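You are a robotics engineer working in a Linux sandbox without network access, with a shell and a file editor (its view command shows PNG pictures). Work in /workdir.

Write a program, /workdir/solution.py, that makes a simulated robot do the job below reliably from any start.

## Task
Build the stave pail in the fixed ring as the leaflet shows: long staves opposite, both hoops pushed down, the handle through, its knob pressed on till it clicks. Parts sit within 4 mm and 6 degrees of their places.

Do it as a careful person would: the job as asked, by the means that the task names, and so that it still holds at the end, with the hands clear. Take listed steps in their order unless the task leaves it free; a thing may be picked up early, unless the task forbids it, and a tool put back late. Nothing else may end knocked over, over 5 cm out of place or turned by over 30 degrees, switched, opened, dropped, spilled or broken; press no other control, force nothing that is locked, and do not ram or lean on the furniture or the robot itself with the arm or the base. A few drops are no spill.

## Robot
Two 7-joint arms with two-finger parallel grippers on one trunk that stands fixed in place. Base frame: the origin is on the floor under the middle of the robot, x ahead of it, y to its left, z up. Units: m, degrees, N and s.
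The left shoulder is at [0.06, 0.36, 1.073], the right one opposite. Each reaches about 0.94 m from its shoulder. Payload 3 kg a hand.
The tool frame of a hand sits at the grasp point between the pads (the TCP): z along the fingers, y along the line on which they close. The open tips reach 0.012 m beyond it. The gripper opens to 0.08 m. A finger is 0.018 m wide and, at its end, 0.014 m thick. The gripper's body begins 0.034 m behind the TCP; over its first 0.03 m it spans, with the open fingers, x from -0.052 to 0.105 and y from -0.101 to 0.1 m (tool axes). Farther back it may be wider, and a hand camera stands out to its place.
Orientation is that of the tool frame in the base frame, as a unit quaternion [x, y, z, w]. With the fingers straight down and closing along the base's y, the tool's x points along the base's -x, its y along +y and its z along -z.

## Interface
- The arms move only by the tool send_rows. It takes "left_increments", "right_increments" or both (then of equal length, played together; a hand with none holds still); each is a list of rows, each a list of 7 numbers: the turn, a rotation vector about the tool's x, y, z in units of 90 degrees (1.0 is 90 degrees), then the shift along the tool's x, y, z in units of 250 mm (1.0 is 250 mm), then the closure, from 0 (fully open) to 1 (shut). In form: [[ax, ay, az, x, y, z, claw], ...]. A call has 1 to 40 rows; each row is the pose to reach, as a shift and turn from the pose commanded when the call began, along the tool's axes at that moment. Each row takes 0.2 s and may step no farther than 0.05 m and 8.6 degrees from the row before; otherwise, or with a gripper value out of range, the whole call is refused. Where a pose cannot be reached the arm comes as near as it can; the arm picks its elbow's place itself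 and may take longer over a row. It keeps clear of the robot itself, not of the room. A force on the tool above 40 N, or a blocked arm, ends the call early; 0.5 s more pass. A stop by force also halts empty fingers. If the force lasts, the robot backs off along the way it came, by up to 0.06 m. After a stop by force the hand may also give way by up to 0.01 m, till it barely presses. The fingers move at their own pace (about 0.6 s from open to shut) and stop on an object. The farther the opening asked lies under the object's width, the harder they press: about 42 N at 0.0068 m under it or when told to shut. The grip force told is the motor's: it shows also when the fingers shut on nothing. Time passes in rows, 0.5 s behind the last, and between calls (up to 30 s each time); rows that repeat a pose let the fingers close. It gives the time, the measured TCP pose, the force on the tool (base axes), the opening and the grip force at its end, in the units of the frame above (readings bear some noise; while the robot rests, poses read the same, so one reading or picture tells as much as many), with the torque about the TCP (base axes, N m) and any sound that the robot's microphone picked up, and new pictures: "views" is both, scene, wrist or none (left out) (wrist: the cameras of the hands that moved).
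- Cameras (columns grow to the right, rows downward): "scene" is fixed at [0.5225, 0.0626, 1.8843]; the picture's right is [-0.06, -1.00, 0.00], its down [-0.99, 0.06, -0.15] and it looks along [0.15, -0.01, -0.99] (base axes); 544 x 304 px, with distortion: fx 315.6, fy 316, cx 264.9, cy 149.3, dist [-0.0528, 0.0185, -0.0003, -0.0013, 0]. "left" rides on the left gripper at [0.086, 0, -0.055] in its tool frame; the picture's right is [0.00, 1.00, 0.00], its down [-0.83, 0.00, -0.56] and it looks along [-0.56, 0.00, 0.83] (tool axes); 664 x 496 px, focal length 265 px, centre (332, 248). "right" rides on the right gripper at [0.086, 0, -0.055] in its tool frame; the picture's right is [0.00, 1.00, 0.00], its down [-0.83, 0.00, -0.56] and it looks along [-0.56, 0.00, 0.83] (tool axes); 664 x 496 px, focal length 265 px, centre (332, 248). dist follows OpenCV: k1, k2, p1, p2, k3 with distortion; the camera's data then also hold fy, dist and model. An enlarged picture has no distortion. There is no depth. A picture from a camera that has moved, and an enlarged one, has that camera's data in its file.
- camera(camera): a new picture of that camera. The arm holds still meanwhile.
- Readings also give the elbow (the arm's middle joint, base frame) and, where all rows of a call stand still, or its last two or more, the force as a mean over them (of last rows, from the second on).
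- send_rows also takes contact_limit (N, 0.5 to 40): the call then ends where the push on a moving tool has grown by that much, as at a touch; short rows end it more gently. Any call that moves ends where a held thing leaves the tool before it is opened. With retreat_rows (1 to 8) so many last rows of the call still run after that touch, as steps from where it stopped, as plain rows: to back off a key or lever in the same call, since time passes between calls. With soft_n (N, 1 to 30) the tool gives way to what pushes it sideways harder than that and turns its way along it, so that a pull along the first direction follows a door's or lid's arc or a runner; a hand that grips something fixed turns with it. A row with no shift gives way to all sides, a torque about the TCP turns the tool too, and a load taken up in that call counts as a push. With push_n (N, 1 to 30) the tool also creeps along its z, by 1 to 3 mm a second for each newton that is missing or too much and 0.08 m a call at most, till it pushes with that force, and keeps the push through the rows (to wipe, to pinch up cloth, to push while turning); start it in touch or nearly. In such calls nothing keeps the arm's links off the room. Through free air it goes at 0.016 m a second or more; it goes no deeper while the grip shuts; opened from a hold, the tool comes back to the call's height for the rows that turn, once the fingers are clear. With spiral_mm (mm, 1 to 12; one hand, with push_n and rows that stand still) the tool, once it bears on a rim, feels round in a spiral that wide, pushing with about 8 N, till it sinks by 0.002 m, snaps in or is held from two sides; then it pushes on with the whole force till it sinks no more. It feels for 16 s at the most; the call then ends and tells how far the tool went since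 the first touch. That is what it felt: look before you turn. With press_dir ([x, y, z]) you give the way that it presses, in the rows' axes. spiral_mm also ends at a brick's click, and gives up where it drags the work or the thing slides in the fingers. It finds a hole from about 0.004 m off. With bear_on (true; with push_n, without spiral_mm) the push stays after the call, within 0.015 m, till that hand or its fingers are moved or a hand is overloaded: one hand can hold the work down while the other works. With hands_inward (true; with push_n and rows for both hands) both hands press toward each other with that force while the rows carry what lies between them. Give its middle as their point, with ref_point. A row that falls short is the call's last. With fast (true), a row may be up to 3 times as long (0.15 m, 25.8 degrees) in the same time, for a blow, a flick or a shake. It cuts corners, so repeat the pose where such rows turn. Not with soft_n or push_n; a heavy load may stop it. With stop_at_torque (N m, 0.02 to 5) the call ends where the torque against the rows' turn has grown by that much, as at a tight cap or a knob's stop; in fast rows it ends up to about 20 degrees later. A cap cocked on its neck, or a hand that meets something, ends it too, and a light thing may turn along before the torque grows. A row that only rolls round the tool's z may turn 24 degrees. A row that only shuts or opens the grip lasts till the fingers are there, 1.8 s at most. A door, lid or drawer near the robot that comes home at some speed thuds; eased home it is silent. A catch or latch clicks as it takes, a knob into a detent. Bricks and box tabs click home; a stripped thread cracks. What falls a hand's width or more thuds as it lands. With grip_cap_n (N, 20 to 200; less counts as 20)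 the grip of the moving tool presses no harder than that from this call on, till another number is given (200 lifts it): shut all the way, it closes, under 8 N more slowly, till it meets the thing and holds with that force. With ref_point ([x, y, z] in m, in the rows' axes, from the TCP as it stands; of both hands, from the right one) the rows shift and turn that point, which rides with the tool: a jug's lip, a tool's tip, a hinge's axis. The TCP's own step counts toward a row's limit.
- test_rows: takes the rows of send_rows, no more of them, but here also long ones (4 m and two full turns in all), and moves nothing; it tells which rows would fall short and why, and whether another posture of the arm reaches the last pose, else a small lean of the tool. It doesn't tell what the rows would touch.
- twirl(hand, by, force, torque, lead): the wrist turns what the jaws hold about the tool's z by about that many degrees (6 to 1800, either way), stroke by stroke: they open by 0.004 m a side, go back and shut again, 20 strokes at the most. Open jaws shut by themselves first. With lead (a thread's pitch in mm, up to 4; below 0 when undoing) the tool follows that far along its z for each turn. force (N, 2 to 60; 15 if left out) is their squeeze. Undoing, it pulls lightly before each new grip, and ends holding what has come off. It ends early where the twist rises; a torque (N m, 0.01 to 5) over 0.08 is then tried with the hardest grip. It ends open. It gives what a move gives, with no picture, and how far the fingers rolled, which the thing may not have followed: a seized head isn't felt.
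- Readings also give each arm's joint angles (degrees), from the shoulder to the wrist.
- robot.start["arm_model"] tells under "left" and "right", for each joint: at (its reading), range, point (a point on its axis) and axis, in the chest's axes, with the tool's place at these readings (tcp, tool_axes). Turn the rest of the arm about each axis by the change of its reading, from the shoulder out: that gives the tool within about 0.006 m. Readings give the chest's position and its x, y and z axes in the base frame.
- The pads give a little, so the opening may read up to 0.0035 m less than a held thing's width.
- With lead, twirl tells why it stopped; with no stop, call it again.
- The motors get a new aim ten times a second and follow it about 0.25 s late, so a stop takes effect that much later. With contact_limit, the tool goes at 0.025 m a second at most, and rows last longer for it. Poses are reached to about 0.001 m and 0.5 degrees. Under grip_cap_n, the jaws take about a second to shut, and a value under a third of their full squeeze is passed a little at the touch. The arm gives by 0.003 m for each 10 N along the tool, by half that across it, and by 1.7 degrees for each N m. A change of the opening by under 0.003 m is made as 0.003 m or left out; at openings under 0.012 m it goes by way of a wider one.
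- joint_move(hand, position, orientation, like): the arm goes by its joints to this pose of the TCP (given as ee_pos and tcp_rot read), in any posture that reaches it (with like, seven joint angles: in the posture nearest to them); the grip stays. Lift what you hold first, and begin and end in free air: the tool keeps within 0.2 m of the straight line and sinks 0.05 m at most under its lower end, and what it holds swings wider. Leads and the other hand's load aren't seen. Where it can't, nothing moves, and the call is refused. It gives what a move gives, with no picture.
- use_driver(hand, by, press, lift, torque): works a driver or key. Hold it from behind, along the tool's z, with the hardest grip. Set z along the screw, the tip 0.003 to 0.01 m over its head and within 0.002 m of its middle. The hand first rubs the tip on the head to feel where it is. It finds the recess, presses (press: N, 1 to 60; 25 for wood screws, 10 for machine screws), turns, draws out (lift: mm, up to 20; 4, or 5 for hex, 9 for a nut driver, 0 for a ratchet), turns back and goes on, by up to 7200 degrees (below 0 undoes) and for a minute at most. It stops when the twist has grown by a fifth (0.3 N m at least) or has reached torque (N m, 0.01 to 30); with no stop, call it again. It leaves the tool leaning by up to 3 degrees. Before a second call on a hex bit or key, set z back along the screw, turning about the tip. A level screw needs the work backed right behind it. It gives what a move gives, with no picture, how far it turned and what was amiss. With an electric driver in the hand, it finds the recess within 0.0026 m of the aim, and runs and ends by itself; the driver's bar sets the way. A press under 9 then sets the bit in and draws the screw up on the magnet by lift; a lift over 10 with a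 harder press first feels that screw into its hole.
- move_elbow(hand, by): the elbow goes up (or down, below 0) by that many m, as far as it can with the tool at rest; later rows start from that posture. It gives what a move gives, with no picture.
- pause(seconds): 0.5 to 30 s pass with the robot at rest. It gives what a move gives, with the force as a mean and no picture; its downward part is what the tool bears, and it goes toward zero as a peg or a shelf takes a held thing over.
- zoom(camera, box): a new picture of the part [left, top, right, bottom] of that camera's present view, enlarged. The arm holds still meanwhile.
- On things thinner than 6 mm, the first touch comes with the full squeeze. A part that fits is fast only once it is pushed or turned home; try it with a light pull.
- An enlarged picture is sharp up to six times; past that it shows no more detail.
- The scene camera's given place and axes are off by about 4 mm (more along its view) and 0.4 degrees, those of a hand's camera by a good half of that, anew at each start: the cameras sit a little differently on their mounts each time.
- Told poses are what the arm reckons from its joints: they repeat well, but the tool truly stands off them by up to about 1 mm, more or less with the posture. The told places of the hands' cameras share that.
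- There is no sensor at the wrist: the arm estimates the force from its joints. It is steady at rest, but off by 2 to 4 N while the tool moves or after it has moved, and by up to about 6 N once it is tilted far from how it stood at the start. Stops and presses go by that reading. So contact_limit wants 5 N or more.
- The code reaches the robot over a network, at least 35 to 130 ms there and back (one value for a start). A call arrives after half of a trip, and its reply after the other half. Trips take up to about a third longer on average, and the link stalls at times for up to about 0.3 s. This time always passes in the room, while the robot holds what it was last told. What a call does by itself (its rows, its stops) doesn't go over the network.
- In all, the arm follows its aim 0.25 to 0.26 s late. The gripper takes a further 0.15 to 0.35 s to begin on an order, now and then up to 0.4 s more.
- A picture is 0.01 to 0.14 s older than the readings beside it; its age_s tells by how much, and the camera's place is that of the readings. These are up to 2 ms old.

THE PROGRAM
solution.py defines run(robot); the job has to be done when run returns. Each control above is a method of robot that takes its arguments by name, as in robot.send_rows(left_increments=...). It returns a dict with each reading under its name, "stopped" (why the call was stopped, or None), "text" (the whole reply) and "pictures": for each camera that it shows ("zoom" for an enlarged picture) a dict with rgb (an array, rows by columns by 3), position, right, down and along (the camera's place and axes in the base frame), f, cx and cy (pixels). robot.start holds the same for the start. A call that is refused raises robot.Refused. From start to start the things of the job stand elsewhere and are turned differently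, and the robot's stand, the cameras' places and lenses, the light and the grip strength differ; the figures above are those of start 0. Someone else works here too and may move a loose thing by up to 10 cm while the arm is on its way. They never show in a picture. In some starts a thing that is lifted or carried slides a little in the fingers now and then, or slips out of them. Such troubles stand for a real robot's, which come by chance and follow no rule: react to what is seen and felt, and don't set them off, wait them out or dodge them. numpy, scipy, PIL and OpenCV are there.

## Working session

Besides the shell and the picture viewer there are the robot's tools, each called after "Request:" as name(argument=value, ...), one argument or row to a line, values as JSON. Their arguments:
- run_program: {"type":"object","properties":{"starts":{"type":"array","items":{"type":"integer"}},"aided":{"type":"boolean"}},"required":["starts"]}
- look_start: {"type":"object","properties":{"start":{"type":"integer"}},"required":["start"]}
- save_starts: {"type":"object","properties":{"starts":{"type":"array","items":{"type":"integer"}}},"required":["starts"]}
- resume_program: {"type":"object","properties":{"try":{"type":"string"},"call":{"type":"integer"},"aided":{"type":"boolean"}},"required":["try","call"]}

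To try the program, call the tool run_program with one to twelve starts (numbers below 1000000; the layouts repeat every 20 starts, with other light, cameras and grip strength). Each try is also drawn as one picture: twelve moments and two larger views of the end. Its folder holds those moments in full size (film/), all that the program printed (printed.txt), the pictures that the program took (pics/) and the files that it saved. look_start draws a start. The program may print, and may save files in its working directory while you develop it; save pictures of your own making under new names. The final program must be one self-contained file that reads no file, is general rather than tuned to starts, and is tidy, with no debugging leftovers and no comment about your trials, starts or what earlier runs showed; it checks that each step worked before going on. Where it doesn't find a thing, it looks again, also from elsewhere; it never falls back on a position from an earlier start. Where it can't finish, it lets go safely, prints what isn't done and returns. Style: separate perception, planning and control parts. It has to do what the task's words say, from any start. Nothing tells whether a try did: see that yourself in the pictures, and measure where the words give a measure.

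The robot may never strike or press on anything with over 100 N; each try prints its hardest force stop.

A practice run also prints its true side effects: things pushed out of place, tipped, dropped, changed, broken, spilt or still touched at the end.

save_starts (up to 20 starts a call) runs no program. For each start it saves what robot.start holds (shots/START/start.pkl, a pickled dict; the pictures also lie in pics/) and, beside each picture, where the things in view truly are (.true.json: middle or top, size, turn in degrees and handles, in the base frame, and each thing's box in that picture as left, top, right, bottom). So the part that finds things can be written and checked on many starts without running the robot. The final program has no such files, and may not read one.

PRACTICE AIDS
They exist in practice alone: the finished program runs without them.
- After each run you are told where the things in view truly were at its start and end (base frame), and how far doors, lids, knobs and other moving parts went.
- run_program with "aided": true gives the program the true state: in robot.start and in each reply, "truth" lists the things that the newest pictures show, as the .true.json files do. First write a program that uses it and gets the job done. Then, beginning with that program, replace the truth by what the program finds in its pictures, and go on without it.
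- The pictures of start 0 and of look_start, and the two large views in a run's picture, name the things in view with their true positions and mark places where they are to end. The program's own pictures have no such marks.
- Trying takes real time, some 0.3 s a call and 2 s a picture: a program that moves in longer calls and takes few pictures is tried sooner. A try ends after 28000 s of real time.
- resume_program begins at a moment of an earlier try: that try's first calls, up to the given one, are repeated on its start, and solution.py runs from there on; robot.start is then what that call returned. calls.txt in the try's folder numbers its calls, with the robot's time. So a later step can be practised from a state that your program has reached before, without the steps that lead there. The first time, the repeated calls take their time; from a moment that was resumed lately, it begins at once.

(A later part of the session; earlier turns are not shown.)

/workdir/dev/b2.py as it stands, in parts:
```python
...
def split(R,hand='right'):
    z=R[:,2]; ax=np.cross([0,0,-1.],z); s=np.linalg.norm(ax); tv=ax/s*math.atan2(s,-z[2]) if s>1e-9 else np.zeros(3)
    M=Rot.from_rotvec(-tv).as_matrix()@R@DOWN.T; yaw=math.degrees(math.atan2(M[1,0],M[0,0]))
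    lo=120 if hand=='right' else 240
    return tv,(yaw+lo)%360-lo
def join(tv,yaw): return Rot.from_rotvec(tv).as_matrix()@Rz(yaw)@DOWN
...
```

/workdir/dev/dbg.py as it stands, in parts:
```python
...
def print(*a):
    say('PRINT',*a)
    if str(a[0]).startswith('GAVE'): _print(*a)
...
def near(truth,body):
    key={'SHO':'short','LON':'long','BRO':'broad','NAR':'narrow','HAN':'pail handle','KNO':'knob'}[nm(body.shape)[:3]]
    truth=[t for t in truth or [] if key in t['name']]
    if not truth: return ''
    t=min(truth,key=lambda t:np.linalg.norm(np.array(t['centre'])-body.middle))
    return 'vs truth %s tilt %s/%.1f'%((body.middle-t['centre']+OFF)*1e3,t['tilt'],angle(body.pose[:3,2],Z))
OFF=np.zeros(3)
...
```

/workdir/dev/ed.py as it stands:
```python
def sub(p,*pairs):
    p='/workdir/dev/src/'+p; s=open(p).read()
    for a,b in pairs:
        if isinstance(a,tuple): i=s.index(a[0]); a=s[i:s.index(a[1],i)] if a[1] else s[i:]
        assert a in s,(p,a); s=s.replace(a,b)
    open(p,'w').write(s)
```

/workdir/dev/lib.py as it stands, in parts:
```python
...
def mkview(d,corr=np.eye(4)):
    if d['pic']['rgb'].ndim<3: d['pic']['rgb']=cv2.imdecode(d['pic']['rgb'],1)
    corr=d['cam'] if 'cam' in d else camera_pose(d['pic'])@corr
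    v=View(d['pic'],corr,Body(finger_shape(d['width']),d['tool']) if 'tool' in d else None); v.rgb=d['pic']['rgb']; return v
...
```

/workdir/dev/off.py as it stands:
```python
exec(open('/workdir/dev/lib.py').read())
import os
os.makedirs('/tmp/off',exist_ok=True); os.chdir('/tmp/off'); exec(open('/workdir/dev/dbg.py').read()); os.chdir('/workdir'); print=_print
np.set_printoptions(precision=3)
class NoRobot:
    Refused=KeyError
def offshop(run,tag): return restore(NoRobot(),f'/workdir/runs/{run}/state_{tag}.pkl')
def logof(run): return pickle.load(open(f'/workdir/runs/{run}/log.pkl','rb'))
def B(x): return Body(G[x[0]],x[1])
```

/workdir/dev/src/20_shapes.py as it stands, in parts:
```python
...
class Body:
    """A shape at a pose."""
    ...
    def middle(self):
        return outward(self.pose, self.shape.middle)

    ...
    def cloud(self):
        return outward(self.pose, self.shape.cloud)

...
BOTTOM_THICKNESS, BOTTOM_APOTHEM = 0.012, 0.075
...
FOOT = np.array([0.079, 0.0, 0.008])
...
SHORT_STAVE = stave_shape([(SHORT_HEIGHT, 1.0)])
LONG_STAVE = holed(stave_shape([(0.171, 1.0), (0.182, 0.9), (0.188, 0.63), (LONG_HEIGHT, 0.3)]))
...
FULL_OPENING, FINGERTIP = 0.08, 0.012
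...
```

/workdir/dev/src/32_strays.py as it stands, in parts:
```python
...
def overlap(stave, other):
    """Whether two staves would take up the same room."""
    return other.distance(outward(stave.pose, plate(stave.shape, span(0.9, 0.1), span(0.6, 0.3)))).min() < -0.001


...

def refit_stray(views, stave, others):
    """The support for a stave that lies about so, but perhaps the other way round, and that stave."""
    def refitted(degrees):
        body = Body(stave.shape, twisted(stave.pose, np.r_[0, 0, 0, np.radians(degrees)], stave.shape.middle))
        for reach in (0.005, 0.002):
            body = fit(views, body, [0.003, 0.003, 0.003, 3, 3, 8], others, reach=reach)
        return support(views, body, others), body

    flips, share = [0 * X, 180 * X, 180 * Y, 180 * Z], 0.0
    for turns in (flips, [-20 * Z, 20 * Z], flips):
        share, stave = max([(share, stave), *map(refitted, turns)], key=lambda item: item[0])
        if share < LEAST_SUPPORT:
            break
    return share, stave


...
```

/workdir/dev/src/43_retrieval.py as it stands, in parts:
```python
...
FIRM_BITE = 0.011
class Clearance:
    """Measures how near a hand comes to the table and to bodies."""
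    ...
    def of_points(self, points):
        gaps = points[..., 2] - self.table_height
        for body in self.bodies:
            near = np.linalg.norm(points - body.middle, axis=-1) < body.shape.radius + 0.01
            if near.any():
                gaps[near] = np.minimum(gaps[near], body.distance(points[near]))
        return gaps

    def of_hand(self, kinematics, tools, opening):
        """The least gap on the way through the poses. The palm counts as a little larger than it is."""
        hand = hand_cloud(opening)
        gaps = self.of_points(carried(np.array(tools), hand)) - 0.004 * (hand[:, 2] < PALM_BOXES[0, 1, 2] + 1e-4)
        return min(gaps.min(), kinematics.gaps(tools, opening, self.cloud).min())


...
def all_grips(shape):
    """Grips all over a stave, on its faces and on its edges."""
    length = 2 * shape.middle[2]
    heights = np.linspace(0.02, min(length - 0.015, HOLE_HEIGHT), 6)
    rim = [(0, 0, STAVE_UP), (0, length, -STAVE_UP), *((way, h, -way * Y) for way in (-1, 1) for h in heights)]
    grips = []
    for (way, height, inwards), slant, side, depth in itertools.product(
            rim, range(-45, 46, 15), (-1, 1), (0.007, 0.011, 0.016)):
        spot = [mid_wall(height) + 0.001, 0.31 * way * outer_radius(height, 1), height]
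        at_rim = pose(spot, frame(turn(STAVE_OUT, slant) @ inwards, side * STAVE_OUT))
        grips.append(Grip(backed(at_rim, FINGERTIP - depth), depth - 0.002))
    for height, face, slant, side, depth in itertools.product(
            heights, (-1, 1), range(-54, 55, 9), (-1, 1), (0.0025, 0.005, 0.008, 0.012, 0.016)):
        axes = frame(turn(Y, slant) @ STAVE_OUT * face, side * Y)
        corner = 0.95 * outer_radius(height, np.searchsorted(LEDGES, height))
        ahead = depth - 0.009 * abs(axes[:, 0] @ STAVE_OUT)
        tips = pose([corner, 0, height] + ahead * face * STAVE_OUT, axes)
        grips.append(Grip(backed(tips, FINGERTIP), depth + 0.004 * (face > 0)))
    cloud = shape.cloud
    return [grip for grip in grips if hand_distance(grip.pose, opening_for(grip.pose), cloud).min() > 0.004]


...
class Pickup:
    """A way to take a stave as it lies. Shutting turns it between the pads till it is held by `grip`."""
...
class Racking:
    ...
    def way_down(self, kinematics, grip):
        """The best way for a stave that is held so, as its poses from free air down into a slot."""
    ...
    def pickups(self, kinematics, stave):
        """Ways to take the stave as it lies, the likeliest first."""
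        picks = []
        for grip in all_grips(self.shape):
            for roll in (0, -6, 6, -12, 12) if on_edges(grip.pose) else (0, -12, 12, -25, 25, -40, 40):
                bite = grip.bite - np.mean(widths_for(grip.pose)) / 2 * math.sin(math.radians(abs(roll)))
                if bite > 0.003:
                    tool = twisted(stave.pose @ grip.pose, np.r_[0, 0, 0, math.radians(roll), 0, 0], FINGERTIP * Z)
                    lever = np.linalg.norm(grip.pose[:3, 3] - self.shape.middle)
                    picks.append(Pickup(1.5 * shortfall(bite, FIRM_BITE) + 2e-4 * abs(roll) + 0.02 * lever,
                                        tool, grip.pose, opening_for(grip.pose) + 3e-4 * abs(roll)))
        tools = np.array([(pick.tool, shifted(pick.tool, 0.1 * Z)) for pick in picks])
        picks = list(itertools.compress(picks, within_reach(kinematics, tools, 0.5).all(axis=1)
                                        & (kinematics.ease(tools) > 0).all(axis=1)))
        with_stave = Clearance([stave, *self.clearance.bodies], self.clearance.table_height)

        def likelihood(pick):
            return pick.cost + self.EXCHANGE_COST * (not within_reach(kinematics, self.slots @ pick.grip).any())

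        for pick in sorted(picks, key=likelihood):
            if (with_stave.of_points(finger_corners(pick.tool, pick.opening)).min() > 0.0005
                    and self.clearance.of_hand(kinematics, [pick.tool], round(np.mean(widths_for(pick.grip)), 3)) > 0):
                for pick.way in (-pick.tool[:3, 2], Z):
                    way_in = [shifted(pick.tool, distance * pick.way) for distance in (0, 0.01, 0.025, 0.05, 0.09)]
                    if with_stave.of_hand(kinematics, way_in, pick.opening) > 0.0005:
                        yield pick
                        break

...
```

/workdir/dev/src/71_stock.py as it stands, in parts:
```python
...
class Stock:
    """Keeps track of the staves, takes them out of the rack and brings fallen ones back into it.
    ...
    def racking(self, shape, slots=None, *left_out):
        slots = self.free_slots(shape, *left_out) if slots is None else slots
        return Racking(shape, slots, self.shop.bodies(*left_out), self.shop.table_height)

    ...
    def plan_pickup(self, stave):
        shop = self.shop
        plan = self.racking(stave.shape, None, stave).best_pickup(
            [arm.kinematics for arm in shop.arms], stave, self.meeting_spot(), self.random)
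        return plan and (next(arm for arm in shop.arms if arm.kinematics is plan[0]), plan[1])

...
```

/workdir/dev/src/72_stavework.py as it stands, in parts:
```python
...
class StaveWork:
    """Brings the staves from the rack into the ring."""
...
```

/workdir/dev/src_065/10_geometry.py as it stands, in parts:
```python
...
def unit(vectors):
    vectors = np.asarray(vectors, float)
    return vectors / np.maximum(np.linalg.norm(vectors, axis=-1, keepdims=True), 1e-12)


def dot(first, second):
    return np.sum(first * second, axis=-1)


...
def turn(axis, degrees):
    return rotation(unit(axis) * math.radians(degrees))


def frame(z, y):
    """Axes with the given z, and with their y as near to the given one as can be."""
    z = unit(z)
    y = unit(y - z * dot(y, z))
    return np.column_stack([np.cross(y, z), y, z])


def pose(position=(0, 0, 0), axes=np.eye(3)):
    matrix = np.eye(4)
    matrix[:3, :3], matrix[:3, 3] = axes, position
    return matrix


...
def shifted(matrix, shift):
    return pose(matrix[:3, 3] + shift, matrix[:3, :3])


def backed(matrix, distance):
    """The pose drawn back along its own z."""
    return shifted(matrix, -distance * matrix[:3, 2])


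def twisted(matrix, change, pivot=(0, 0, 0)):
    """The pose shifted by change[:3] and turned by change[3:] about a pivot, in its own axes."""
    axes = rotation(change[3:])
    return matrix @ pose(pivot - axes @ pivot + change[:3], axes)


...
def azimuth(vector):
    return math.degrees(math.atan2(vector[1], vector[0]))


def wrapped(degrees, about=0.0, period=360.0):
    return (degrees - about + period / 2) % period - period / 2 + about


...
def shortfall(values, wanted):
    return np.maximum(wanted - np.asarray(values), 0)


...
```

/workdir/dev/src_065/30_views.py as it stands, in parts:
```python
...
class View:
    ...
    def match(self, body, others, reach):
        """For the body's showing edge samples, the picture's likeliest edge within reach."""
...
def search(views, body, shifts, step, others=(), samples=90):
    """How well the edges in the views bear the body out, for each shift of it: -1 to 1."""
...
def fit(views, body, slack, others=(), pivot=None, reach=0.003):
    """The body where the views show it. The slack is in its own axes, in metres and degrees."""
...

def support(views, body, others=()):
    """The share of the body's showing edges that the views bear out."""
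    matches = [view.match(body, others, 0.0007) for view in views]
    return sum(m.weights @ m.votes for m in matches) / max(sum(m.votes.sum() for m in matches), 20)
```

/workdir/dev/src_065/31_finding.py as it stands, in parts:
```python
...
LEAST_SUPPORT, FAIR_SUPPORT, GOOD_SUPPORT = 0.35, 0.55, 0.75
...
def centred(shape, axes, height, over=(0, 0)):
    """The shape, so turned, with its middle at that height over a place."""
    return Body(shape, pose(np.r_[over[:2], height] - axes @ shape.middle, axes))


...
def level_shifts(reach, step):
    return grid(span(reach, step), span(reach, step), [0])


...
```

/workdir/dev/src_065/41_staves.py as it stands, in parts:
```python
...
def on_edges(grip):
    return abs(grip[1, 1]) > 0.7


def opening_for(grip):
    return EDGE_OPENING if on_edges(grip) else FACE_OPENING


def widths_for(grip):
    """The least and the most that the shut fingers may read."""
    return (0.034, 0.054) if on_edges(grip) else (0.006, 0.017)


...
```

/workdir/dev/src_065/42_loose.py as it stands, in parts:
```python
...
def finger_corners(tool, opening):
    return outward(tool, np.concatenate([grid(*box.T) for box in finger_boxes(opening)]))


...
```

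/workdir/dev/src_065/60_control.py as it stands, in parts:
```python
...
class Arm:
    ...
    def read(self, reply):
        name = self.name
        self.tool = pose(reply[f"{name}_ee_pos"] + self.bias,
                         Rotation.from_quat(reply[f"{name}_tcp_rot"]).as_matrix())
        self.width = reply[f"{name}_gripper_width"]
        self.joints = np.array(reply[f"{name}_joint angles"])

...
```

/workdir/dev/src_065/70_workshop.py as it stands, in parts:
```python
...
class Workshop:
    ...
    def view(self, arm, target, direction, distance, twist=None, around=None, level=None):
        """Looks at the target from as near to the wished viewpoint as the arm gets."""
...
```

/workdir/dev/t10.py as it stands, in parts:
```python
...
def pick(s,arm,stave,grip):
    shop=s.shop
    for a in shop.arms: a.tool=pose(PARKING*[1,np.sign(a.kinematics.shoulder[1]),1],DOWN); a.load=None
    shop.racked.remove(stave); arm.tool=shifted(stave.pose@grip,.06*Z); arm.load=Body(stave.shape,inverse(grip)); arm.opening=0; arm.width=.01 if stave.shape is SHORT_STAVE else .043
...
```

View /workdir/pics/m.png

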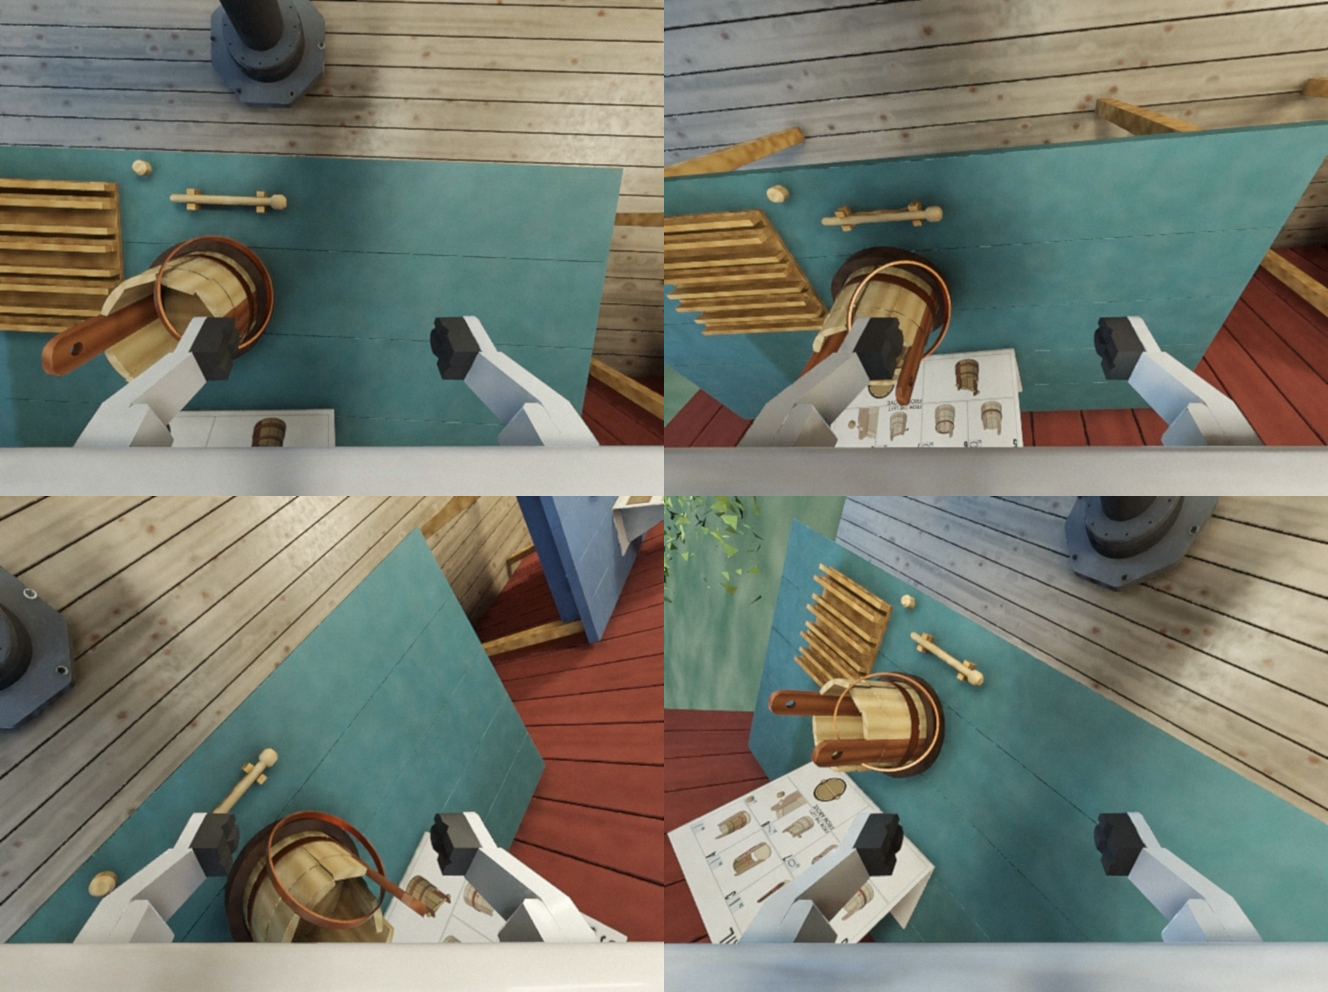

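```bash
cd /workdir; cat dev/src/74_handlework.py
```

```text
# ======================================================================================
# The job: the handle and its knob
# ======================================================================================

class HandleWork:
    """The left hand puts the handle through, and holds it while the right presses the knob on."""

    WIDTHS = (0.017, 0.025)
    PLAY, PRESS_STEP, SAG = 0.0017, 0.0015, 0.001

    def __init__(self, shop):
        self.shop = shop
        self.uprights = self.crowns = self.entry = self.exit = self.axis = None

    def measure_holes(self):
        shop, views = self.shop, []
        self.uprights = sorted((stave for stave in shop.seated if stave.shape is LONG_STAVE),
                               key=lambda stave: -stave.middle[1])
        self.crowns = np.concatenate([stave.cloud[stave.shape.cloud[:, 2] > SHORT_HEIGHT]
                                      for stave in self.uprights])
        for arm, leans in ((shop.right, ((1.0, -0.8), (1.5, 1.2))), (shop.left, ((1.0, 0.8), (0.1, 0)))):
            shop.park(shop.other(arm))
            views += shop.views_of(arm, self.crowns.mean(axis=0), 0.22, leans, self.crowns)
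        for stave in self.uprights:
            others = shop.bodies(stave)
            stave.pose = fit(views, stave, [0.001, 0.002, 0.0005, 1, 1, 1.5], others, FOOT).pose
            if support(views, stave, others) < LEAST_SUPPORT:
                raise Trouble("the long staves cannot be made out")
        self.entry, self.exit = (outward(stave.pose, [outer_radius(HOLE_HEIGHT), 0, HOLE_HEIGHT])
                                 for stave in self.uprights)
        self.axis = unit(self.entry - self.exit)

    # ---------------------------------------------------------------- the handle

    def put_through(self):
        shop, arm = self.shop, self.shop.left
        for _ in range(ATTEMPTS):
            self.measure_holes()
            goals = rolled_goals(self.entry - (ROD_LENGTH - self.PLAY) * self.axis, self.axis, ROD_LENGTH + 0.012)
            shop.fetch(arm, HANDLE, lambda body: round_grips(body, shop.table_height), goals,
                       ROUND_OPENING, self.WIDTHS)
            try:
                self.thread(arm, goals)
                return
            except Trouble as trouble:
                print(f"Putting the handle through: {trouble}")
                self.draw_out(arm)
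                shop.park(shop.right)
                shop.put_back(arm, ROUND_OPENING)
        raise Trouble("the handle could not be put through")

    def thread(self, arm, goals):
        """Goes in by stages, aiming anew before each hole and seeing that the pail has not been pushed."""
        shop = self.shop
        before, home = shop.choose_goal(arm, goals, ROUND_OPENING)
        shop.travel(arm, arm.holding(shifted(before, 0.02 * self.axis)))
        shop.keep_out = outward(arm.holding(home), arm.cloud())
        self.watch()
        shop.keep_out = np.zeros((0, 3))
        across = np.linalg.norm(self.entry - self.exit)
        offset = self.sight(arm)
        for depth in (-0.008, 0.012, across / 2, across - 0.02, across - 0.004, ROD_LENGTH - self.PLAY):
            wanted = pose(self.entry - depth * self.axis, home[:3, :3])
            for _ in range(3):
                tool = shifted(arm.holding(wanted), offset)
                if arm.feel(line(arm.tool, tool, 0.004, 1)):
                    raise Trouble("the handle meets something")
                arm.settle(tool)
                offset = self.sight(arm)
                if apart(shifted(arm.held().pose, -offset), wanted)[0] < 0.0008:
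                    break

    def watch(self):
        """The right hand's camera looks at the handle's way from the side."""
        return self.shop.view(self.shop.right, self.entry, 0.35 * Z - X, 0.25, 0, self.crowns, self.axis)

    def sight(self, arm):
        """Sees where the held handle is as against the long staves, with both hands' cameras.

        Returns by how much the arm's told place is off here.
        """
        shop = self.shop
        around = np.concatenate([self.crowns, arm.held().cloud])
        views = [arm.look(around), shop.other(arm).look(around)]
        others = [*shop.bodies(), arm.held()]
        offsets = [register(view, self.uprights, others) for view in views]
        if any(np.linalg.norm(np.cross(offset, view.pose[:3, 2])) > 0.004 for offset, view in zip(offsets, views)):
            raise Trouble("the pail has been pushed")
        load = refind_held(views, shifted(arm.tool, -offsets[0]), arm.load, shop.bodies())
        if not load:
            raise Trouble("the handle cannot be made out")
        arm.load = load
        return offsets[0]

    def draw_out(self, arm):
        self.shop.keep_out = np.zeros((0, 3))
        depth = dot(self.entry - arm.held().pose[:3, 3], self.axis) if arm.load else -1
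        if depth > -0.015:
            arm.move(shifted(arm.tool, (depth + 0.02) * self.axis), 0.006)

    # ---------------------------------------------------------------- the knob

    def fit_knob(self):
        shop = self.shop
        try:
            self.bring_knob(shop.right)
            self.release(shop.right)
        finally:
            self.release(shop.left)

    def release(self, arm):
        self.shop.fitted.append(arm.held())
        arm.grip(ROUND_OPENING)
        arm.load = None
        arm.move(backed(arm.tool, 0.04), 0.008)

    def bring_knob(self, arm):
        shop = self.shop
        handle = shop.left.held()
        goals = rolled_goals(outward(handle.pose, KNOB_DEPTH * Z), -handle.pose[:3, 2], KNOB_DEPTH + 0.03)
        for _ in range(ATTEMPTS):
            shop.fetch(arm, KNOB, lambda body: round_grips(body, shop.table_height), goals,
                       ROUND_OPENING, self.WIDTHS)
            try:
                self.put_knob_on(arm, goals)
                return
            except Trouble as trouble:
                print(f"Putting the knob on: {trouble}")
                shop.put_back(arm, ROUND_OPENING)
        raise Trouble("the knob could not be put on")

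    def put_knob_on(self, arm, goals):
        shop = self.shop
        far, home = shop.choose_goal(arm, goals, ROUND_OPENING)
        shop.travel(arm, arm.holding(far))
        way = -home[:3, 2]
        side = np.cross(way, Z)
        for aside in self.SAG * Z + 0.002 * np.array([0 * Z, -Z, Z, side, -side]):
            tool = arm.holding(shifted(home, -(KNOB_DEPTH + 0.01) * way))
            for gap in (0.01, 0.004):
                arm.move(tool, 0.008)
                arm.settle(tool)
                tool = arm.holding(shifted(self.aim_knob(arm, home), aside - (KNOB_DEPTH + gap) * way))
            arm.settle(tool)
            if self.press(arm, way, 0.004) or self.is_fast(arm, tool):
                return
            print("The knob has not clicked; trying again")
        arm.move(arm.holding(far), 0.008)
        raise Trouble("the knob does not click")

    def aim_knob(self, arm, home):
        """The knob's pose when it is home, in the places that its own arm tells."""
        shop = self.shop
        handle, upright = shop.left.held(), self.uprights[1]
        view = arm.look(np.concatenate([arm.held().cloud, padded(handle.pose[:3, 3], 0.03)]))
        arm.load = refind_held([view], arm.tool, arm.load, [*shop.bodies(), handle]) or arm.load
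        offset = register(view, [upright], [*shop.bodies(), handle, arm.held()])
        handle = fit([view], handle, [0.0007, 0.0007, 0.002, 0, 0, 0], [*shop.bodies(), arm.held()])
        return pose(outward(handle.pose, KNOB_DEPTH * Z) + offset, home[:3, :3])

    def press(self, arm, way, gap):
        """Presses the knob on while the other hand holds the handle against it. Tells whether it clicked.

        The arms give under the load. How far they have given is the measure of the force, and
        both are steered back against it so that the pail bears nothing.
        """
        shop, holder = self.shop, self.shop.other(arm)
        starts = {hand: hand.tool[:3, 3] for hand in shop.arms}
        sent = {hand: np.zeros(3) for hand in shop.arms}
        gone, given = dict(sent), 0.0
        while True:
            steps = {arm: self.PRESS_STEP * way - 0.7 * (gone[arm] - dot(gone[arm], way) * way),
                     holder: -0.7 * gone[holder] - (given > 0.001) * 0.6 * self.PRESS_STEP * way}
            reply = shift_together(shop.robot, steps)
            sent = {hand: sent[hand] + steps[hand] for hand in steps}
            gone = {hand: hand.tool[:3, 3] - starts[hand] for hand in steps}
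            closed, given = dot(gone[arm] - gone[holder], way), dot(sent[arm] - gone[arm], way)
            clicked = "snap" in reply["text"] or "click" in reply["text"]
            if (clicked or reply["stopped"] or closed > gap + KNOB_DEPTH + 0.006
                    or given > (0.003 if closed < gap + 0.003 else 0.019)):
                break
        if not reply["stopped"]:
            shift_together(shop.robot, {arm: closed * way - sent[arm], holder: -sent[holder]})
        return clicked

    @staticmethod
    def is_fast(arm, off):
        """Tries to draw the knob off with a light pull, and tells whether it holds."""
        home = arm.tool
        held = arm.feel(line(home, off, 0.002), 8)
        if held:
            arm.move(home, 0.002)
        return held

    def check(self):
        """Sees that the handle lies through both holes, with its knob all the way on."""
        shop = self.shop
        knob, handle = shop.fitted[-2:]
        shop.park(shop.left)
        self.watch()
        view = shop.right.look(np.concatenate([self.crowns, handle.cloud, knob.cloud]))
        register(view, self.uprights, shop.bodies())
        for body in (handle, knob):
            body.pose = fit([view], body, [0.001, 0.001, 0.004, 0.5, 0.5, 0], shop.bodies(body), reach=0.005).pose
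            if support([view], body, shop.bodies(body)) < LEAST_SUPPORT:
                raise Trouble("the handle and its knob are not where they were let go")
        if abs(inward(handle.pose, knob.pose[:3, 3])[2] - KNOB_DEPTH) > 0.003:
            raise Trouble("the knob is not all the way on")
```

```bash
cd /workdir; cat > dev/t27.py <<'E'
import glob,re,os
tot=0;S=[]
for d in sorted(glob.glob('/workdir/runs/0[4-9]*')):
    f=d+'/dbg.txt'
    if not os.path.exists(f): continue
    L=open(f).read().split('\n'); 
    if not any('step 0' in l for l in L[:3]): continue
    step=0; n=sum('=== seat' in l for l in L)+sum('resting' in l and 'NONE' not in l for l in L)//2; tot+=n; ev=[]
    for l in L:
        m=re.search(r'## step (\d)',l)
        if m: step=int(m[1])
        if 'left the tool' in l: ev.append('s%d:r%s'%(step,re.search(r'row (\d+)',l)[1]))
        if 'no way down' in l: ev.append('nw')
        if 'does not find' in l: ev.append('NG')
        if 'passed its limit at' in l: ev.append('F')
        if 'GAVE UP' in l: ev.append('GAVEUP')
    print(os.path.basename(d),n,' '.join(ev))
print(tot)
E
python3 dev/t27.py | awk '{printf "%s; ", $0} END {print ""}' | sed 's/_start/:/g'
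```

```text
048:3 17 ; 048:5 16 ; 051:20 2 s1:r10 GAVEUP; 051:22 1 GAVEUP; 051:29 7 GAVEUP; 051:31 14 s1:r5; 051:32 14 ; 051:36 14 ; 061:41 14 ; 061:44 16 ; 061:46 10 s1:r5 GAVEUP; 061:48 14 ; 061:53 14 ; 061:54 14 ; 061:55 2 NG NG GAVEUP NG NG NG NG; 061:57 8 NG NG NG nw NG nw GAVEUP; 061:58 3 s1:r14 GAVEUP; 061:59 14 ; 064:68 14 ; 065:69 10 s1:r5 NG GAVEUP; 065:70 13 NG s1:r17 GAVEUP; 065:71 15 s1:r3 F GAVEUP; 065:72 8 s1:r5 GAVEUP; 067:46 11 nw; 067:58 10 ; 067:62 11 nw; 067:63 12 s1:r21 s1:r4; 067:67 11 s1:r4; 067:72 10 ; 068:75 16 nw nw; 068:76 12 s1:r5 s1:r4 s1:r14 GAVEUP; 068:77 14 ; 068:78 14 ; 068:79 14 ; 068:80 14 ; 068:81 14 ; 068:82 14 ; 068:83 15 nw F s1:r4 nw nw nw s1:r4 GAVEUP; 068:84 17 nw nw nw; 068:85 14 ; 068:86 13 s1:r4 s3:r18 GAVEUP; 490; 
```

```bash
cd /workdir; cp -r dev/src dev/src_068; cat dev/ed.py; cat > dev/t28.py <<'E'
exec(open('/workdir/dev/off.py').read())
def top_support(views,stave,others):
    ms=[v.match(stave,others,0.0007) for v in views]; top=2*stave.shape.middle[2]-0.002
    w=np.concatenate([m.weights[m.points[:,2]>top] for m in ms]); return w.sum()/max(len(w),10)
rows=[]
for run in ('068_start76','068_start83','068_start84','068_start75','067_start63','068_start86'):
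    L=logof(run); shop=offshop(run,'0'); done=set()
    places=[Body(s,shop.pail@pose(axes=turn(Z,d))) for s,d in [(LONG_STAVE,90),(LONG_STAVE,-90)]+[(SHORT_STAVE,d) for d in StaveWork.SHORT_PLACES]]
    for e in L:
        if e['fn']!='refind_seated': continue
        c=e['views'][-1]['call']
        if c in done or (len(e['views'])<5 and len(done)%3): done.add(c); continue
        done.add(c)
        if c>1310: break
        T=[t for v in e['views'][-3:] for t in v['truth'] if 'stave' in t['name']]
        there=[any(np.linalg.norm(np.array(t['centre'])-OFF-p.middle)<.012 and t['tilt']<10 for t in T) for p in places]
        views=[mkview(v) for v in e['views'][-3:]]
        for p,t in list(zip(places,there))[2:]:
            others=[shop.rack,*shop.base]+[b for b,u in zip(places,there) if u and b is not p]
            st=fit(views,p,[0.001, 0.002, 0.001, 0.7, 2, 1.5],others,FOOT)
            rows.append((len(e['views'])>=5,t,support(views,st,others),top_support(views,st,others)))
R=np.array(rows)
for wide in (1,0):
    for t in (1,0):
        S=R[(R[:,0]==wide)&(R[:,1]==t)]
        print('wide',wide,'there',t,len(S),np.percentile(S[:,2],[0,2,10,50,90,98,100]),np.percentile(S[:,3],[0,2,10,50,90,98,100]))
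E
time python3 dev/t28.py
```

```text
def sub(p,*pairs):
    p='/workdir/dev/src/'+p; s=open(p).read()
    for a,b in pairs:
        if isinstance(a,tuple): i=s.index(a[0]); a=s[i:s.index(a[1],i)] if a[1] else s[i:]
        assert a in s,(p,a); s=s.replace(a,b)
    open(p,'w').write(s)
wide 1 there 1 117 [0.452 0.476 0.549 0.669 0.785 0.81  0.823] [0.508 0.537 0.635 0.781 0.872 0.906 0.913]
wide 1 there 0 107 [0.023 0.052 0.098 0.243 0.358 0.46  0.623] [0.023 0.042 0.06  0.137 0.263 0.291 0.362]
wide 0 there 1 155 [0.353 0.406 0.559 0.744 0.882 0.928 0.959] [0.473 0.663 0.712 0.838 0.943 0.958 0.964]
wide 0 there 0 173 [0.002 0.005 0.039 0.228 0.398 0.526 0.636] [0.    0.    0.023 0.076 0.168 0.32  0.393]
real	0m29.251s
user	0m29.478s
sys	0m0.216s
```

```bash
cd /workdir; cat > /tmp/e1.py <<'E'
exec(open('/workdir/dev/ed.py').read())
sub('30_views.py',(('def support(views, body, others=()):',None),'''def support(views, body, others=(), above=-math.inf):
    """The share of the body's showing edges that the views bear out; of those above a height in its own frame."""
    matches = [view.match(body, others, 0.0007) for view in views]
    votes = [m.votes * (m.points[:, 2] > above) for m in matches]
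    return sum(m.weights @ own for m, own in zip(matches, votes)) / max(sum(map(np.sum, votes)), 20)


'''))
sub('32_strays.py',(('def refit_stray(',None),'''def candidates_in_ring(views, shape, pail, others, count):
    """Rough poses at which edges show a stave that lies on the bottom, flat or with one end propped up.

    Its colour is no help there, as the bottom has the same.
    """
    shifts, rough = level_shifts(0.045, 0.003), []
    for yaw, slope in itertools.product(range(0, 360, 8), range(0, 50, 8)):
        height = BOTTOM_THICKNESS + 0.008 + shape.middle[2] * math.sin(math.radians(slope))
        stave = centred(shape, turn(Z, yaw) @ turn(Y, slope - 90), pail[2, 3] + height, pail[:3, 3])
        scores = search(views, stave, shifts, 0.004, others)
        rough.append((scores.max(), Body(shape, shifted(stave.pose, shifts[scores.argmax()]))))
    return [stave for _, stave in sorted(rough, key=lambda item: -item[0])[:count]]


def refit_stray(views, stave, others):
    """The support for a stave that lies about so, but perhaps the other way round, and that stave."""
    def refitted(degrees):
        body = Body(stave.shape, twisted(stave.pose, np.r_[0, 0, 0, np.radians(degrees)], stave.shape.middle))
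        for reach in (0.005, 0.002):
            body = fit(views, body, [0.003, 0.003, 0.003, 3, 3, 8], others, reach=reach)
        return support(views, body, others), body

    flips, share = [0 * X, 180 * X, 180 * Y, 180 * Z], 0.0
    for turns in (flips, [-20 * Z, 20 * Z], flips):
        share, stave = max([(share, stave), *map(refitted, turns)], key=lambda item: item[0])
        if share < LEAST_SUPPORT:
            break
    return share, stave


def likeliest_stray(views, candidates, staves, fixtures, table_height):
    """The best supported of the candidates that is none of the known staves, fitted; or None."""
    found = [refit_stray(views, rough, staves + fixtures) for rough in candidates]
    for share, stave in sorted(found, key=lambda item: -item[0]):
        if (share > FAIR_SUPPORT and stave.cloud[:, 2].min() > table_height - 0.004
                and not any(overlap(stave, other) for other in staves)):
            return stave
    return None


'''))
E
python3 /tmp/e1.py; tail -5 dev/src/30_views.py | head -3; cat > dev/t29.py <<'E'
exec(open('/workdir/dev/off.py').read())
run='068_start83'; L=logof(run)
for tag,lo,hi in (('r704',704,720),('r704',660,700),('r901',901,925),('r1218',1218,1230),('r1301',1301,1320)):
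    shop=offshop(run,tag)
    e=[e for e in L if e['fn']=='refind_seated' and lo<e['views'][-1]['call']<=hi]
    if not e: continue
    e=e[-1]; views=[mkview(v) for v in e['views'][-3:]]; t=time.time()
    C=candidates_in_ring(views,SHORT_STAVE,shop.pail,shop.base+shop.seated,6); print(tag,len(views),round(time.time()-t))
    T=[t for v in e['views'] for t in v['truth']]
    for c in C:
        s,b=refit_stray(views,c,shop.base+shop.seated); print('  ',c.middle*1e3,'%.2f'%s,b.pose[:3,2],b.pose[:3,0],near(T,b))
E
time python3 dev/t29.py
```

```text
    matches = [view.match(body, others, 0.0007) for view in views]
    votes = [m.votes * (m.points[:, 2] > above) for m in matches]
    return sum(m.weights @ own for m, own in zip(matches, votes)) / max(sum(map(np.sum, votes)), 20)
r704 1 3
   [820.752 102.895 774.147] 0.87 [-0.946 -0.318  0.068] [0.064 0.022 0.998] vs truth [-0.506  0.335  1.318] tilt 87/86.1
   [817.752 102.895 782.845] 0.87 [-0.946 -0.318  0.068] [0.064 0.022 0.998] vs truth [-0.505  0.335  1.316] tilt 87/86.1
   [820.752 102.895 782.845] 0.87 [-0.946 -0.319  0.067] [0.064 0.021 0.998] vs truth [-0.499  0.338  1.299] tilt 87/86.1
   [820.752  99.895 774.147] 0.87 [-0.946 -0.318  0.067] [0.064 0.022 0.998] vs truth [-0.501  0.337  1.307] tilt 87/86.1
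   [793.752  93.895 774.147] 0.67 [-0.952 -0.296 -0.078] [-0.1    0.06   0.993] vs truth [-25.941  -7.366  -7.053] tilt 87/94.5
   [817.752  99.895 782.845] 0.87 [-0.946 -0.319  0.067] [0.064 0.021 0.998] vs truth [-0.502  0.336  1.308] tilt 87/86.1
r704 3 7
   [820.752 105.895 774.147] 0.68 [-0.947 -0.317  0.054] [0.048 0.028 0.998] vs truth [0.413 0.111 0.592] tilt 87/86.9
   [790.752  96.895 782.845] 0.58 [-0.94  -0.315 -0.134] [ 0.176 -0.109 -0.978] vs truth [-26.12   -7.903  -3.478] tilt 87/97.7
   [814.752 105.895 782.845] 0.69 [-0.947 -0.317  0.054] [0.048 0.028 0.998] vs truth [0.397 0.109 0.623] tilt 87/86.9
   [790.752  93.895 774.147] 0.59 [-0.94  -0.314 -0.136] [ 0.178 -0.11  -0.978] vs truth [-26.094  -7.89   -3.559] tilt 87/97.8
   [772.752 129.895 774.147] 0.44 [-0.342  0.939 -0.031] [-0.141 -0.018  0.99 ] vs truth [-46.932  26.469  -6.308] tilt 87/91.8
   [790.752  96.895 774.147] 0.59 [-0.94  -0.314 -0.136] [ 0.178 -0.11  -0.978] vs truth [-26.093  -7.889  -3.562] tilt 87/97.8
r901 1 2
   [805.752  99.895 774.147] 0.88 [-0.949 -0.305  0.076] [0.072 0.023 0.997] vs truth [-0.482 -0.061  1.301] tilt 87/85.6
   [805.752  96.895 782.845] 0.88 [-0.949 -0.305  0.076] [0.072 0.023 0.997] vs truth [-0.478 -0.059  1.29 ] tilt 87/85.6
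   [808.752  96.895 774.147] 0.88 [-0.949 -0.305  0.076] [0.072 0.023 0.997] vs truth [-0.479 -0.06   1.293] tilt 87/85.6
   [808.752  99.895 782.845] 0.88 [-0.949 -0.305  0.076] [0.072 0.023 0.997] vs truth [-0.479 -0.06   1.294] tilt 87/85.6
   [802.752  96.895 791.374] 0.88 [-0.948 -0.304  0.09 ] [0.084 0.032 0.996] vs truth [-0.95  -0.321  2.948] tilt 87/84.8
   [802.752 102.895 782.845] 0.88 [-0.949 -0.305  0.076] [0.072 0.023 0.997] vs truth [-0.478 -0.06   1.292] tilt 87/85.6
r1218 1 2
   [805.752  96.895 782.845] 0.88 [-0.949 -0.306  0.082] [0.08  0.02  0.997] vs truth [-1.421  0.016  1.954] tilt 87/85.3
   [805.752  99.895 774.147] 0.88 [-0.949 -0.306  0.082] [0.079 0.02  0.997] vs truth [-1.411  0.023  1.917] tilt 87/85.3
   [808.752  99.895 782.845] 0.88 [-0.949 -0.306  0.082] [0.079 0.02  0.997] vs truth [-1.414  0.023  1.928] tilt 87/85.3
   [802.752  96.895 791.374] 0.88 [-0.949 -0.306  0.082] [0.08  0.02  0.997] vs truth [-1.432  0.007  1.994] tilt 87/85.3
   [805.752  93.895 782.845] 0.88 [-0.949 -0.306  0.082] [0.08  0.02  0.997] vs truth [-1.42   0.017  1.949] tilt 87/85.3
   [793.752  93.895 791.374] 0.62 [-0.923 -0.273 -0.27 ] [ 0.267  0.049 -0.962] vs truth [-15.333  -7.899  23.638] tilt 87/105.7
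r1301 1 2
   [805.752  96.895 782.845] 0.87 [-0.948 -0.306  0.082] [0.081 0.017 0.997] vs truth [-1.253  0.117  1.895] tilt 87/85.3
   [805.752  99.895 774.147] 0.87 [-0.948 -0.306  0.082] [0.081 0.017 0.997] vs truth [-1.243  0.126  1.857] tilt 87/85.3
   [808.752  99.895 782.845] 0.87 [-0.948 -0.306  0.082] [0.081 0.017 0.997] vs truth [-1.246  0.125  1.866] tilt 87/85.3
   [808.752  96.895 774.147] 0.87 [-0.948 -0.306  0.082] [0.081 0.017 0.997] vs truth [-1.243  0.126  1.857] tilt 87/85.3
   [805.752  96.895 782.845] 0.87 [-0.948 -0.306  0.083] [0.081 0.017 0.997] vs truth [-1.254  0.116  1.898] tilt 87/85.3
   [802.752  96.895 791.374] 0.87 [-0.948 -0.306  0.083] [0.081 0.017 0.997] vs truth [-1.257  0.115  1.903] tilt 87/85.3
real	0m39.236s
user	0m39.525s
sys	0m0.088s
```

```bash
cd /workdir; cat > /tmp/e2.py <<'E'
exec(open('/workdir/dev/ed.py').read())
sub('43_retrieval.py',
("(0.0025, 0.005, 0.008, 0.012, 0.016)):","(0.001, 0.003, 0.005, 0.008, 0.012, 0.016)):"),
(("        picks = []\n        for grip in all_grips","        tools = np.array([(pick.tool"),'''        picks = []
        for grip in all_grips(self.shape):
            axes = (stave.pose @ grip.pose)[:3, :3]
            level = wrapped(math.degrees(math.atan2(-axes[2, 1], axes[2, 2])), period=180)
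            rolls = (0, -6, 6, -12, 12) if on_edges(grip.pose) else (0, -12, 12, -25, 25, -40, 40)
            for roll in (*rolls, level) if abs(level) < rolls[-1] else rolls:
                bite = grip.bite - np.mean(widths_for(grip.pose)) / 2 * math.sin(math.radians(abs(roll))) * (
                    1 if roll != level else 0.3)
                if bite > 0.003:
                    tool = twisted(stave.pose @ grip.pose, np.r_[0, 0, 0, math.radians(roll), 0, 0], FINGERTIP * Z)
                    lever = np.linalg.norm(grip.pose[:3, 3] - self.shape.middle)
                    picks.append(Pickup(1.5 * shortfall(bite, FIRM_BITE) + 2e-4 * abs(roll) + 0.02 * lever,
                                        tool, grip.pose, opening_for(grip.pose) + 3e-4 * abs(roll)))
'''))
E
python3 /tmp/e2.py; grep -n "def wrapped" -A6 dev/src/10_geometry.py; cat > dev/t30.py <<'E'
exec(open('/workdir/dev/off.py').read())
def stock_of(shop): return Stock(shop,[Body(s,shop.pail@pose(axes=turn(Z,d))) for s,d in [(LONG_STAVE,90),(LONG_STAVE,-90)]+[(SHORT_STAVE,d) for d in StaveWork.SHORT_PLACES]])
def show(stock,st):
    t=time.time(); r=stock.plan_pickup(st)
    print('   ',r and (r[0].name,round(r[1].cost*1e3,1),'edge' if on_edges(r[1].grip) else 'face',r[1].grip[:3,3]*1e3,r[1].tool[:3,2],r[1].tool[:3,1],r[1].opening),round(time.time()-t))
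if __name__=='__main__':
  shop=offshop('068_start83','p1228'); show(stock_of(shop),shop.strays[0])
  for tag in ('r704','r901','r1036','r1218'):
    shop=offshop('068_start83',tag); up=np.array([-0.946,-0.318,0.06]); out=np.array([.06,.02,1]); out=unit(out-dot(out,unit(up))*unit(up))
    st=centred(SHORT_STAVE,np.column_stack([out,np.cross(unit(up),out),unit(up)]),.7745,(.821,.103) if tag=='r704' else (.806,.099)); shop.strays=[st]
    print(tag,[round(azimuth(b.pose[:3,0])) for b in shop.seated]); show(stock_of(shop),st)
E
python3 dev/t30.py
```

```text
89:def wrapped(degrees, about=0.0, period=360.0):
90-    return (degrees - about + period / 2) % period - period / 2 + about
91-
92-
93-def line(start, goal, step, degrees=5.0):
94-    """Evenly spaced poses from just after start up to goal."""
95-    distance, swing = apart(start, goal)
    None 4
r704 [-18, 90, -90, -54]
    ('left', np.float64(10.2), 'edge', array([ 79.29 ,   0.   , 120.183]), array([ 0.763,  0.256, -0.594]), array([ 0.318, -0.948, -0.   ]), 0.07200462168721655) 2
r901 [-18, 18, -90, 90, -54]
    ('left', np.float64(10.1), 'edge', array([ 79.955,   0.   , 115.952]), array([ 0.424,  0.142, -0.894]), array([-0.319,  0.948, -0.   ]), 0.07200306910348435) 3
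r1036 [-18, 18, 90, -90, 54, -54]
    ('left', np.float64(5.3), 'edge', array([ 79.232,   0.   , 102.026]), array([ 0.763,  0.256, -0.594]), array([ 0.318, -0.948, -0.   ]), 0.07200462168721655) 3
r1218 [90, 54, -90, 18, -18, 126, -126, -54]
    None 2
```

```bash
cd /workdir; cat > dev/t25.py <<'E'
exec(open('/workdir/dev/t30.py').read().split('if __name__')[0])
shop=offshop(sys.argv[1],sys.argv[2]); stock=stock_of(shop); st=shop.strays[0]; R=stock.racking(st.shape,None,st)
print(st.middle,shop.table_height,st.cloud[:,2].min(),st.cloud[:,2].max())
for arm in shop.arms:
    P=list(R.pickups(arm.kinematics,st)); print(arm.name,len(P))
    for p in P[:8]: print('  ',round(p.cost*1e3,1),p.grip[:3,3]*1e3,p.tool[:3,2],R.way_down(arm.kinematics,p.grip).cost)
W=Clearance([st,*R.clearance.bodies],shop.table_height)
for g in all_grips(st.shape):
    t=st.pose@g.pose
    if on_edges(g.pose) and t[2,2]<-.5 and g.pose[2,3]>.105 and t[2,0]>-.01 and g.bite<.008 and t[0,2]>0:
        level = wrapped(math.degrees(math.atan2(-t[2, 1], t[2, 2])), period=180)
        t=twisted(t, np.r_[0, 0, 0, math.radians(level), 0, 0], FINGERTIP * Z)
        print('%.4f %.1f'%(g.bite,level),t[:3,2],t[:3,1],'%.1f %.1f %.1f'%(1e3*W.of_points(finger_corners(t,.074)).min(),1e3*R.clearance.of_hand(shop.right.kinematics,[t],.074),1e3*W.of_hand(shop.right.kinematics,[backed(t,d) for d in (0,.01,.025,.05)],.074)))
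E
python3 dev/t25.py 068_start83 p1228
```

```text
[ 0.734 -0.008  0.746] 0.7391468365060755 0.7392531924093713 0.75775689906542
left 0
right 0
0.0050 7.3 [ 0.173 -0.078 -0.982] [-0.412 -0.911  0.   ] -3.9 -3.9 -3.9
0.0070 7.3 [ 0.173 -0.078 -0.982] [-0.412 -0.911  0.   ] -3.7 -3.7 -3.7
0.0050 7.6 [ 0.313 -0.134 -0.94 ] [-0.393 -0.92   0.   ] -2.8 -2.8 -2.8
0.0070 7.6 [ 0.313 -0.134 -0.94 ] [-0.393 -0.92   0.   ] -3.0 -3.0 -3.0
0.0050 8.2 [ 0.448 -0.179 -0.876] [-0.371 -0.929  0.   ] -1.3 -1.3 -1.3
0.0070 8.2 [ 0.448 -0.179 -0.876] [-0.371 -0.929  0.   ] -1.5 -1.5 -1.5
0.0050 9.1 [ 0.574 -0.211 -0.791] [-0.344 -0.939 -0.   ] -0.6 -0.6 -0.6
0.0070 9.1 [ 0.574 -0.211 -0.791] [-0.344 -0.939 -0.   ] -0.4 -1.1 -1.1
0.0050 10.5 [ 0.69  -0.225 -0.687] [-0.31  -0.951 -0.   ] 0.9 -0.5 -0.5
0.0070 10.5 [ 0.69  -0.225 -0.687] [-0.31  -0.951 -0.   ] 1.0 -0.6 -0.6
0.0050 12.7 [ 0.794 -0.216 -0.568] [-0.262 -0.965  0.   ] 3.5 -4.0 -4.0
0.0070 12.7 [ 0.794 -0.216 -0.568] [-0.262 -0.965  0.   ] 2.7 -5.2 -5.2
```

```bash
cd /workdir; for r in 067_start46 067_start62 068_start75 068_start84 068_start83; do echo $r; grep -E "=== seat|held SHO|no way down|mm high" runs/$r/dbg.txt | grep -B3 "no way down" | cut -c1-130 | sed 's/vs truth.*//; s/PRINT Standing the staves: //'; done
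```

```text
067_start46
[239] held SHO shift [-2.2 -0.2  0.1] turn [ 0.3 -0.1  0.1] sup 0.83 
[252] === seat -18 left cost 6.7
[267] held SHO shift [-8.9 -0.3  1.5] turn [-0.2  5.  -1.6] sup 0.89 
[267] as it is held, there is no way down to the stave's place; looking them over
067_start62
[455] held SHO shift [-0.1  0.1 -0.2] turn [-0.   0.1  0.2] sup 0.87 
[472] === seat 126 right cost 1.4
[488] held SHO shift [-11.8  -1.1  -5.2] turn [ 0.1 -0.  -0.7] sup 0.80 
[488] as it is held, there is no way down to the stave's place; looking them over
068_start75
[190] === seat -54 left cost 28.8
[207] held SHO shift [-0.6  0.6  0.4] turn [ 0.4 -0.1  1.3] sup 0.87 
[209] held SHO shift [-8.2 -1.2  9.1] turn [-0.1  3.3  0. ] sup 0.80 
[210] as it is held, there is no way down to the stave's place; looking them over
--
[446] held SHO shift [0.1 0.3 0.3] turn [-0.3  0.1  0.1] sup 0.87 
[463] === seat 126 right cost 1.3
[478] held SHO shift [-10.9   0.2  -4. ] turn [-0.1  0.1 -0.8] sup 0.85 
[478] as it is held, there is no way down to the stave's place; looking them over
068_start84
[360] held SHO shift [ 0.1 -1.  -0.1] turn [-0.  0.  0.] sup 0.80 
[370] === seat 54 left cost 38.0
[388] held SHO shift [ 1.6 -0.3  0.2] turn [-0.  -1.6 -1.2] sup 0.88 
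[388] as it is held, there is no way down to the stave's place; looking them over
--
[395] held SHO shift [ 0.3 -0.3  0.2] turn [0.1 0.  0.1] sup 0.76 
[453] === seat 54 left cost 35.5
[471] held SHO shift [3.3 0.5 0.3] turn [-0.  -2.  -1.1] sup 0.88 
[471] as it is held, there is no way down to the stave's place; looking them over
--
[589] held SHO shift [0.1 0.2 0.1] turn [ 0.1  0.1 -0.2] sup 0.86 
[602] === seat 126 right cost 1.3
[618] held SHO shift [-12.8   1.1  -4.7] turn [-0.1  3.2 -0.4] sup 0.74 
[618] as it is held, there is no way down to the stave's place; looking them over
068_start83
[217] held SHO shift [-0.  -0.1 -0.1] turn [ 0.2 -0.1  0.1] sup 0.94 
[221] PRINT The stave stands 23 mm high; trying again
[223] held SHO shift [ 8.   0.  -3.8] turn [-0.5 -3.5 -1.4] sup 0.90 
[224] as it is held, there is no way down to the stave's place; looking them over
--
[620] held SHO shift [ 0.1 -0.1 -0.5] turn [ 0.1 -0.1  0. ] sup 0.87 
[624] PRINT The stave stands 8 mm high; trying again
[626] held SHO shift [ 0.1  0.2 -0.2] turn [-0.2 -1.6  0. ] sup 0.89 
[627] as it is held, there is no way down to the stave's place; looking them over
--
[800] held SHO shift [-0.3 -0.1 -0.3] turn [ 0.1 -0.2  0.1] sup 0.84 
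[810] === seat 54 left cost 31.0
[828] held SHO shift [ 2.7  0.1 -0.1] turn [ 0.1 -2.  -1.3] sup 0.78 
[828] as it is held, there is no way down to the stave's place; looking them over
--
[927] held SHO shift [-0.1 -0.1 -0.1] turn [-0.1  0.1 -0.2] sup 0.88 
[944] === seat -126 right cost 0.6
[961] held SHO shift [-12.6  -1.5  -1.6] turn [-0.3  2.9  1.2] sup 0.86 
[961] as it is held, there is no way down to the stave's place; looking them over
```

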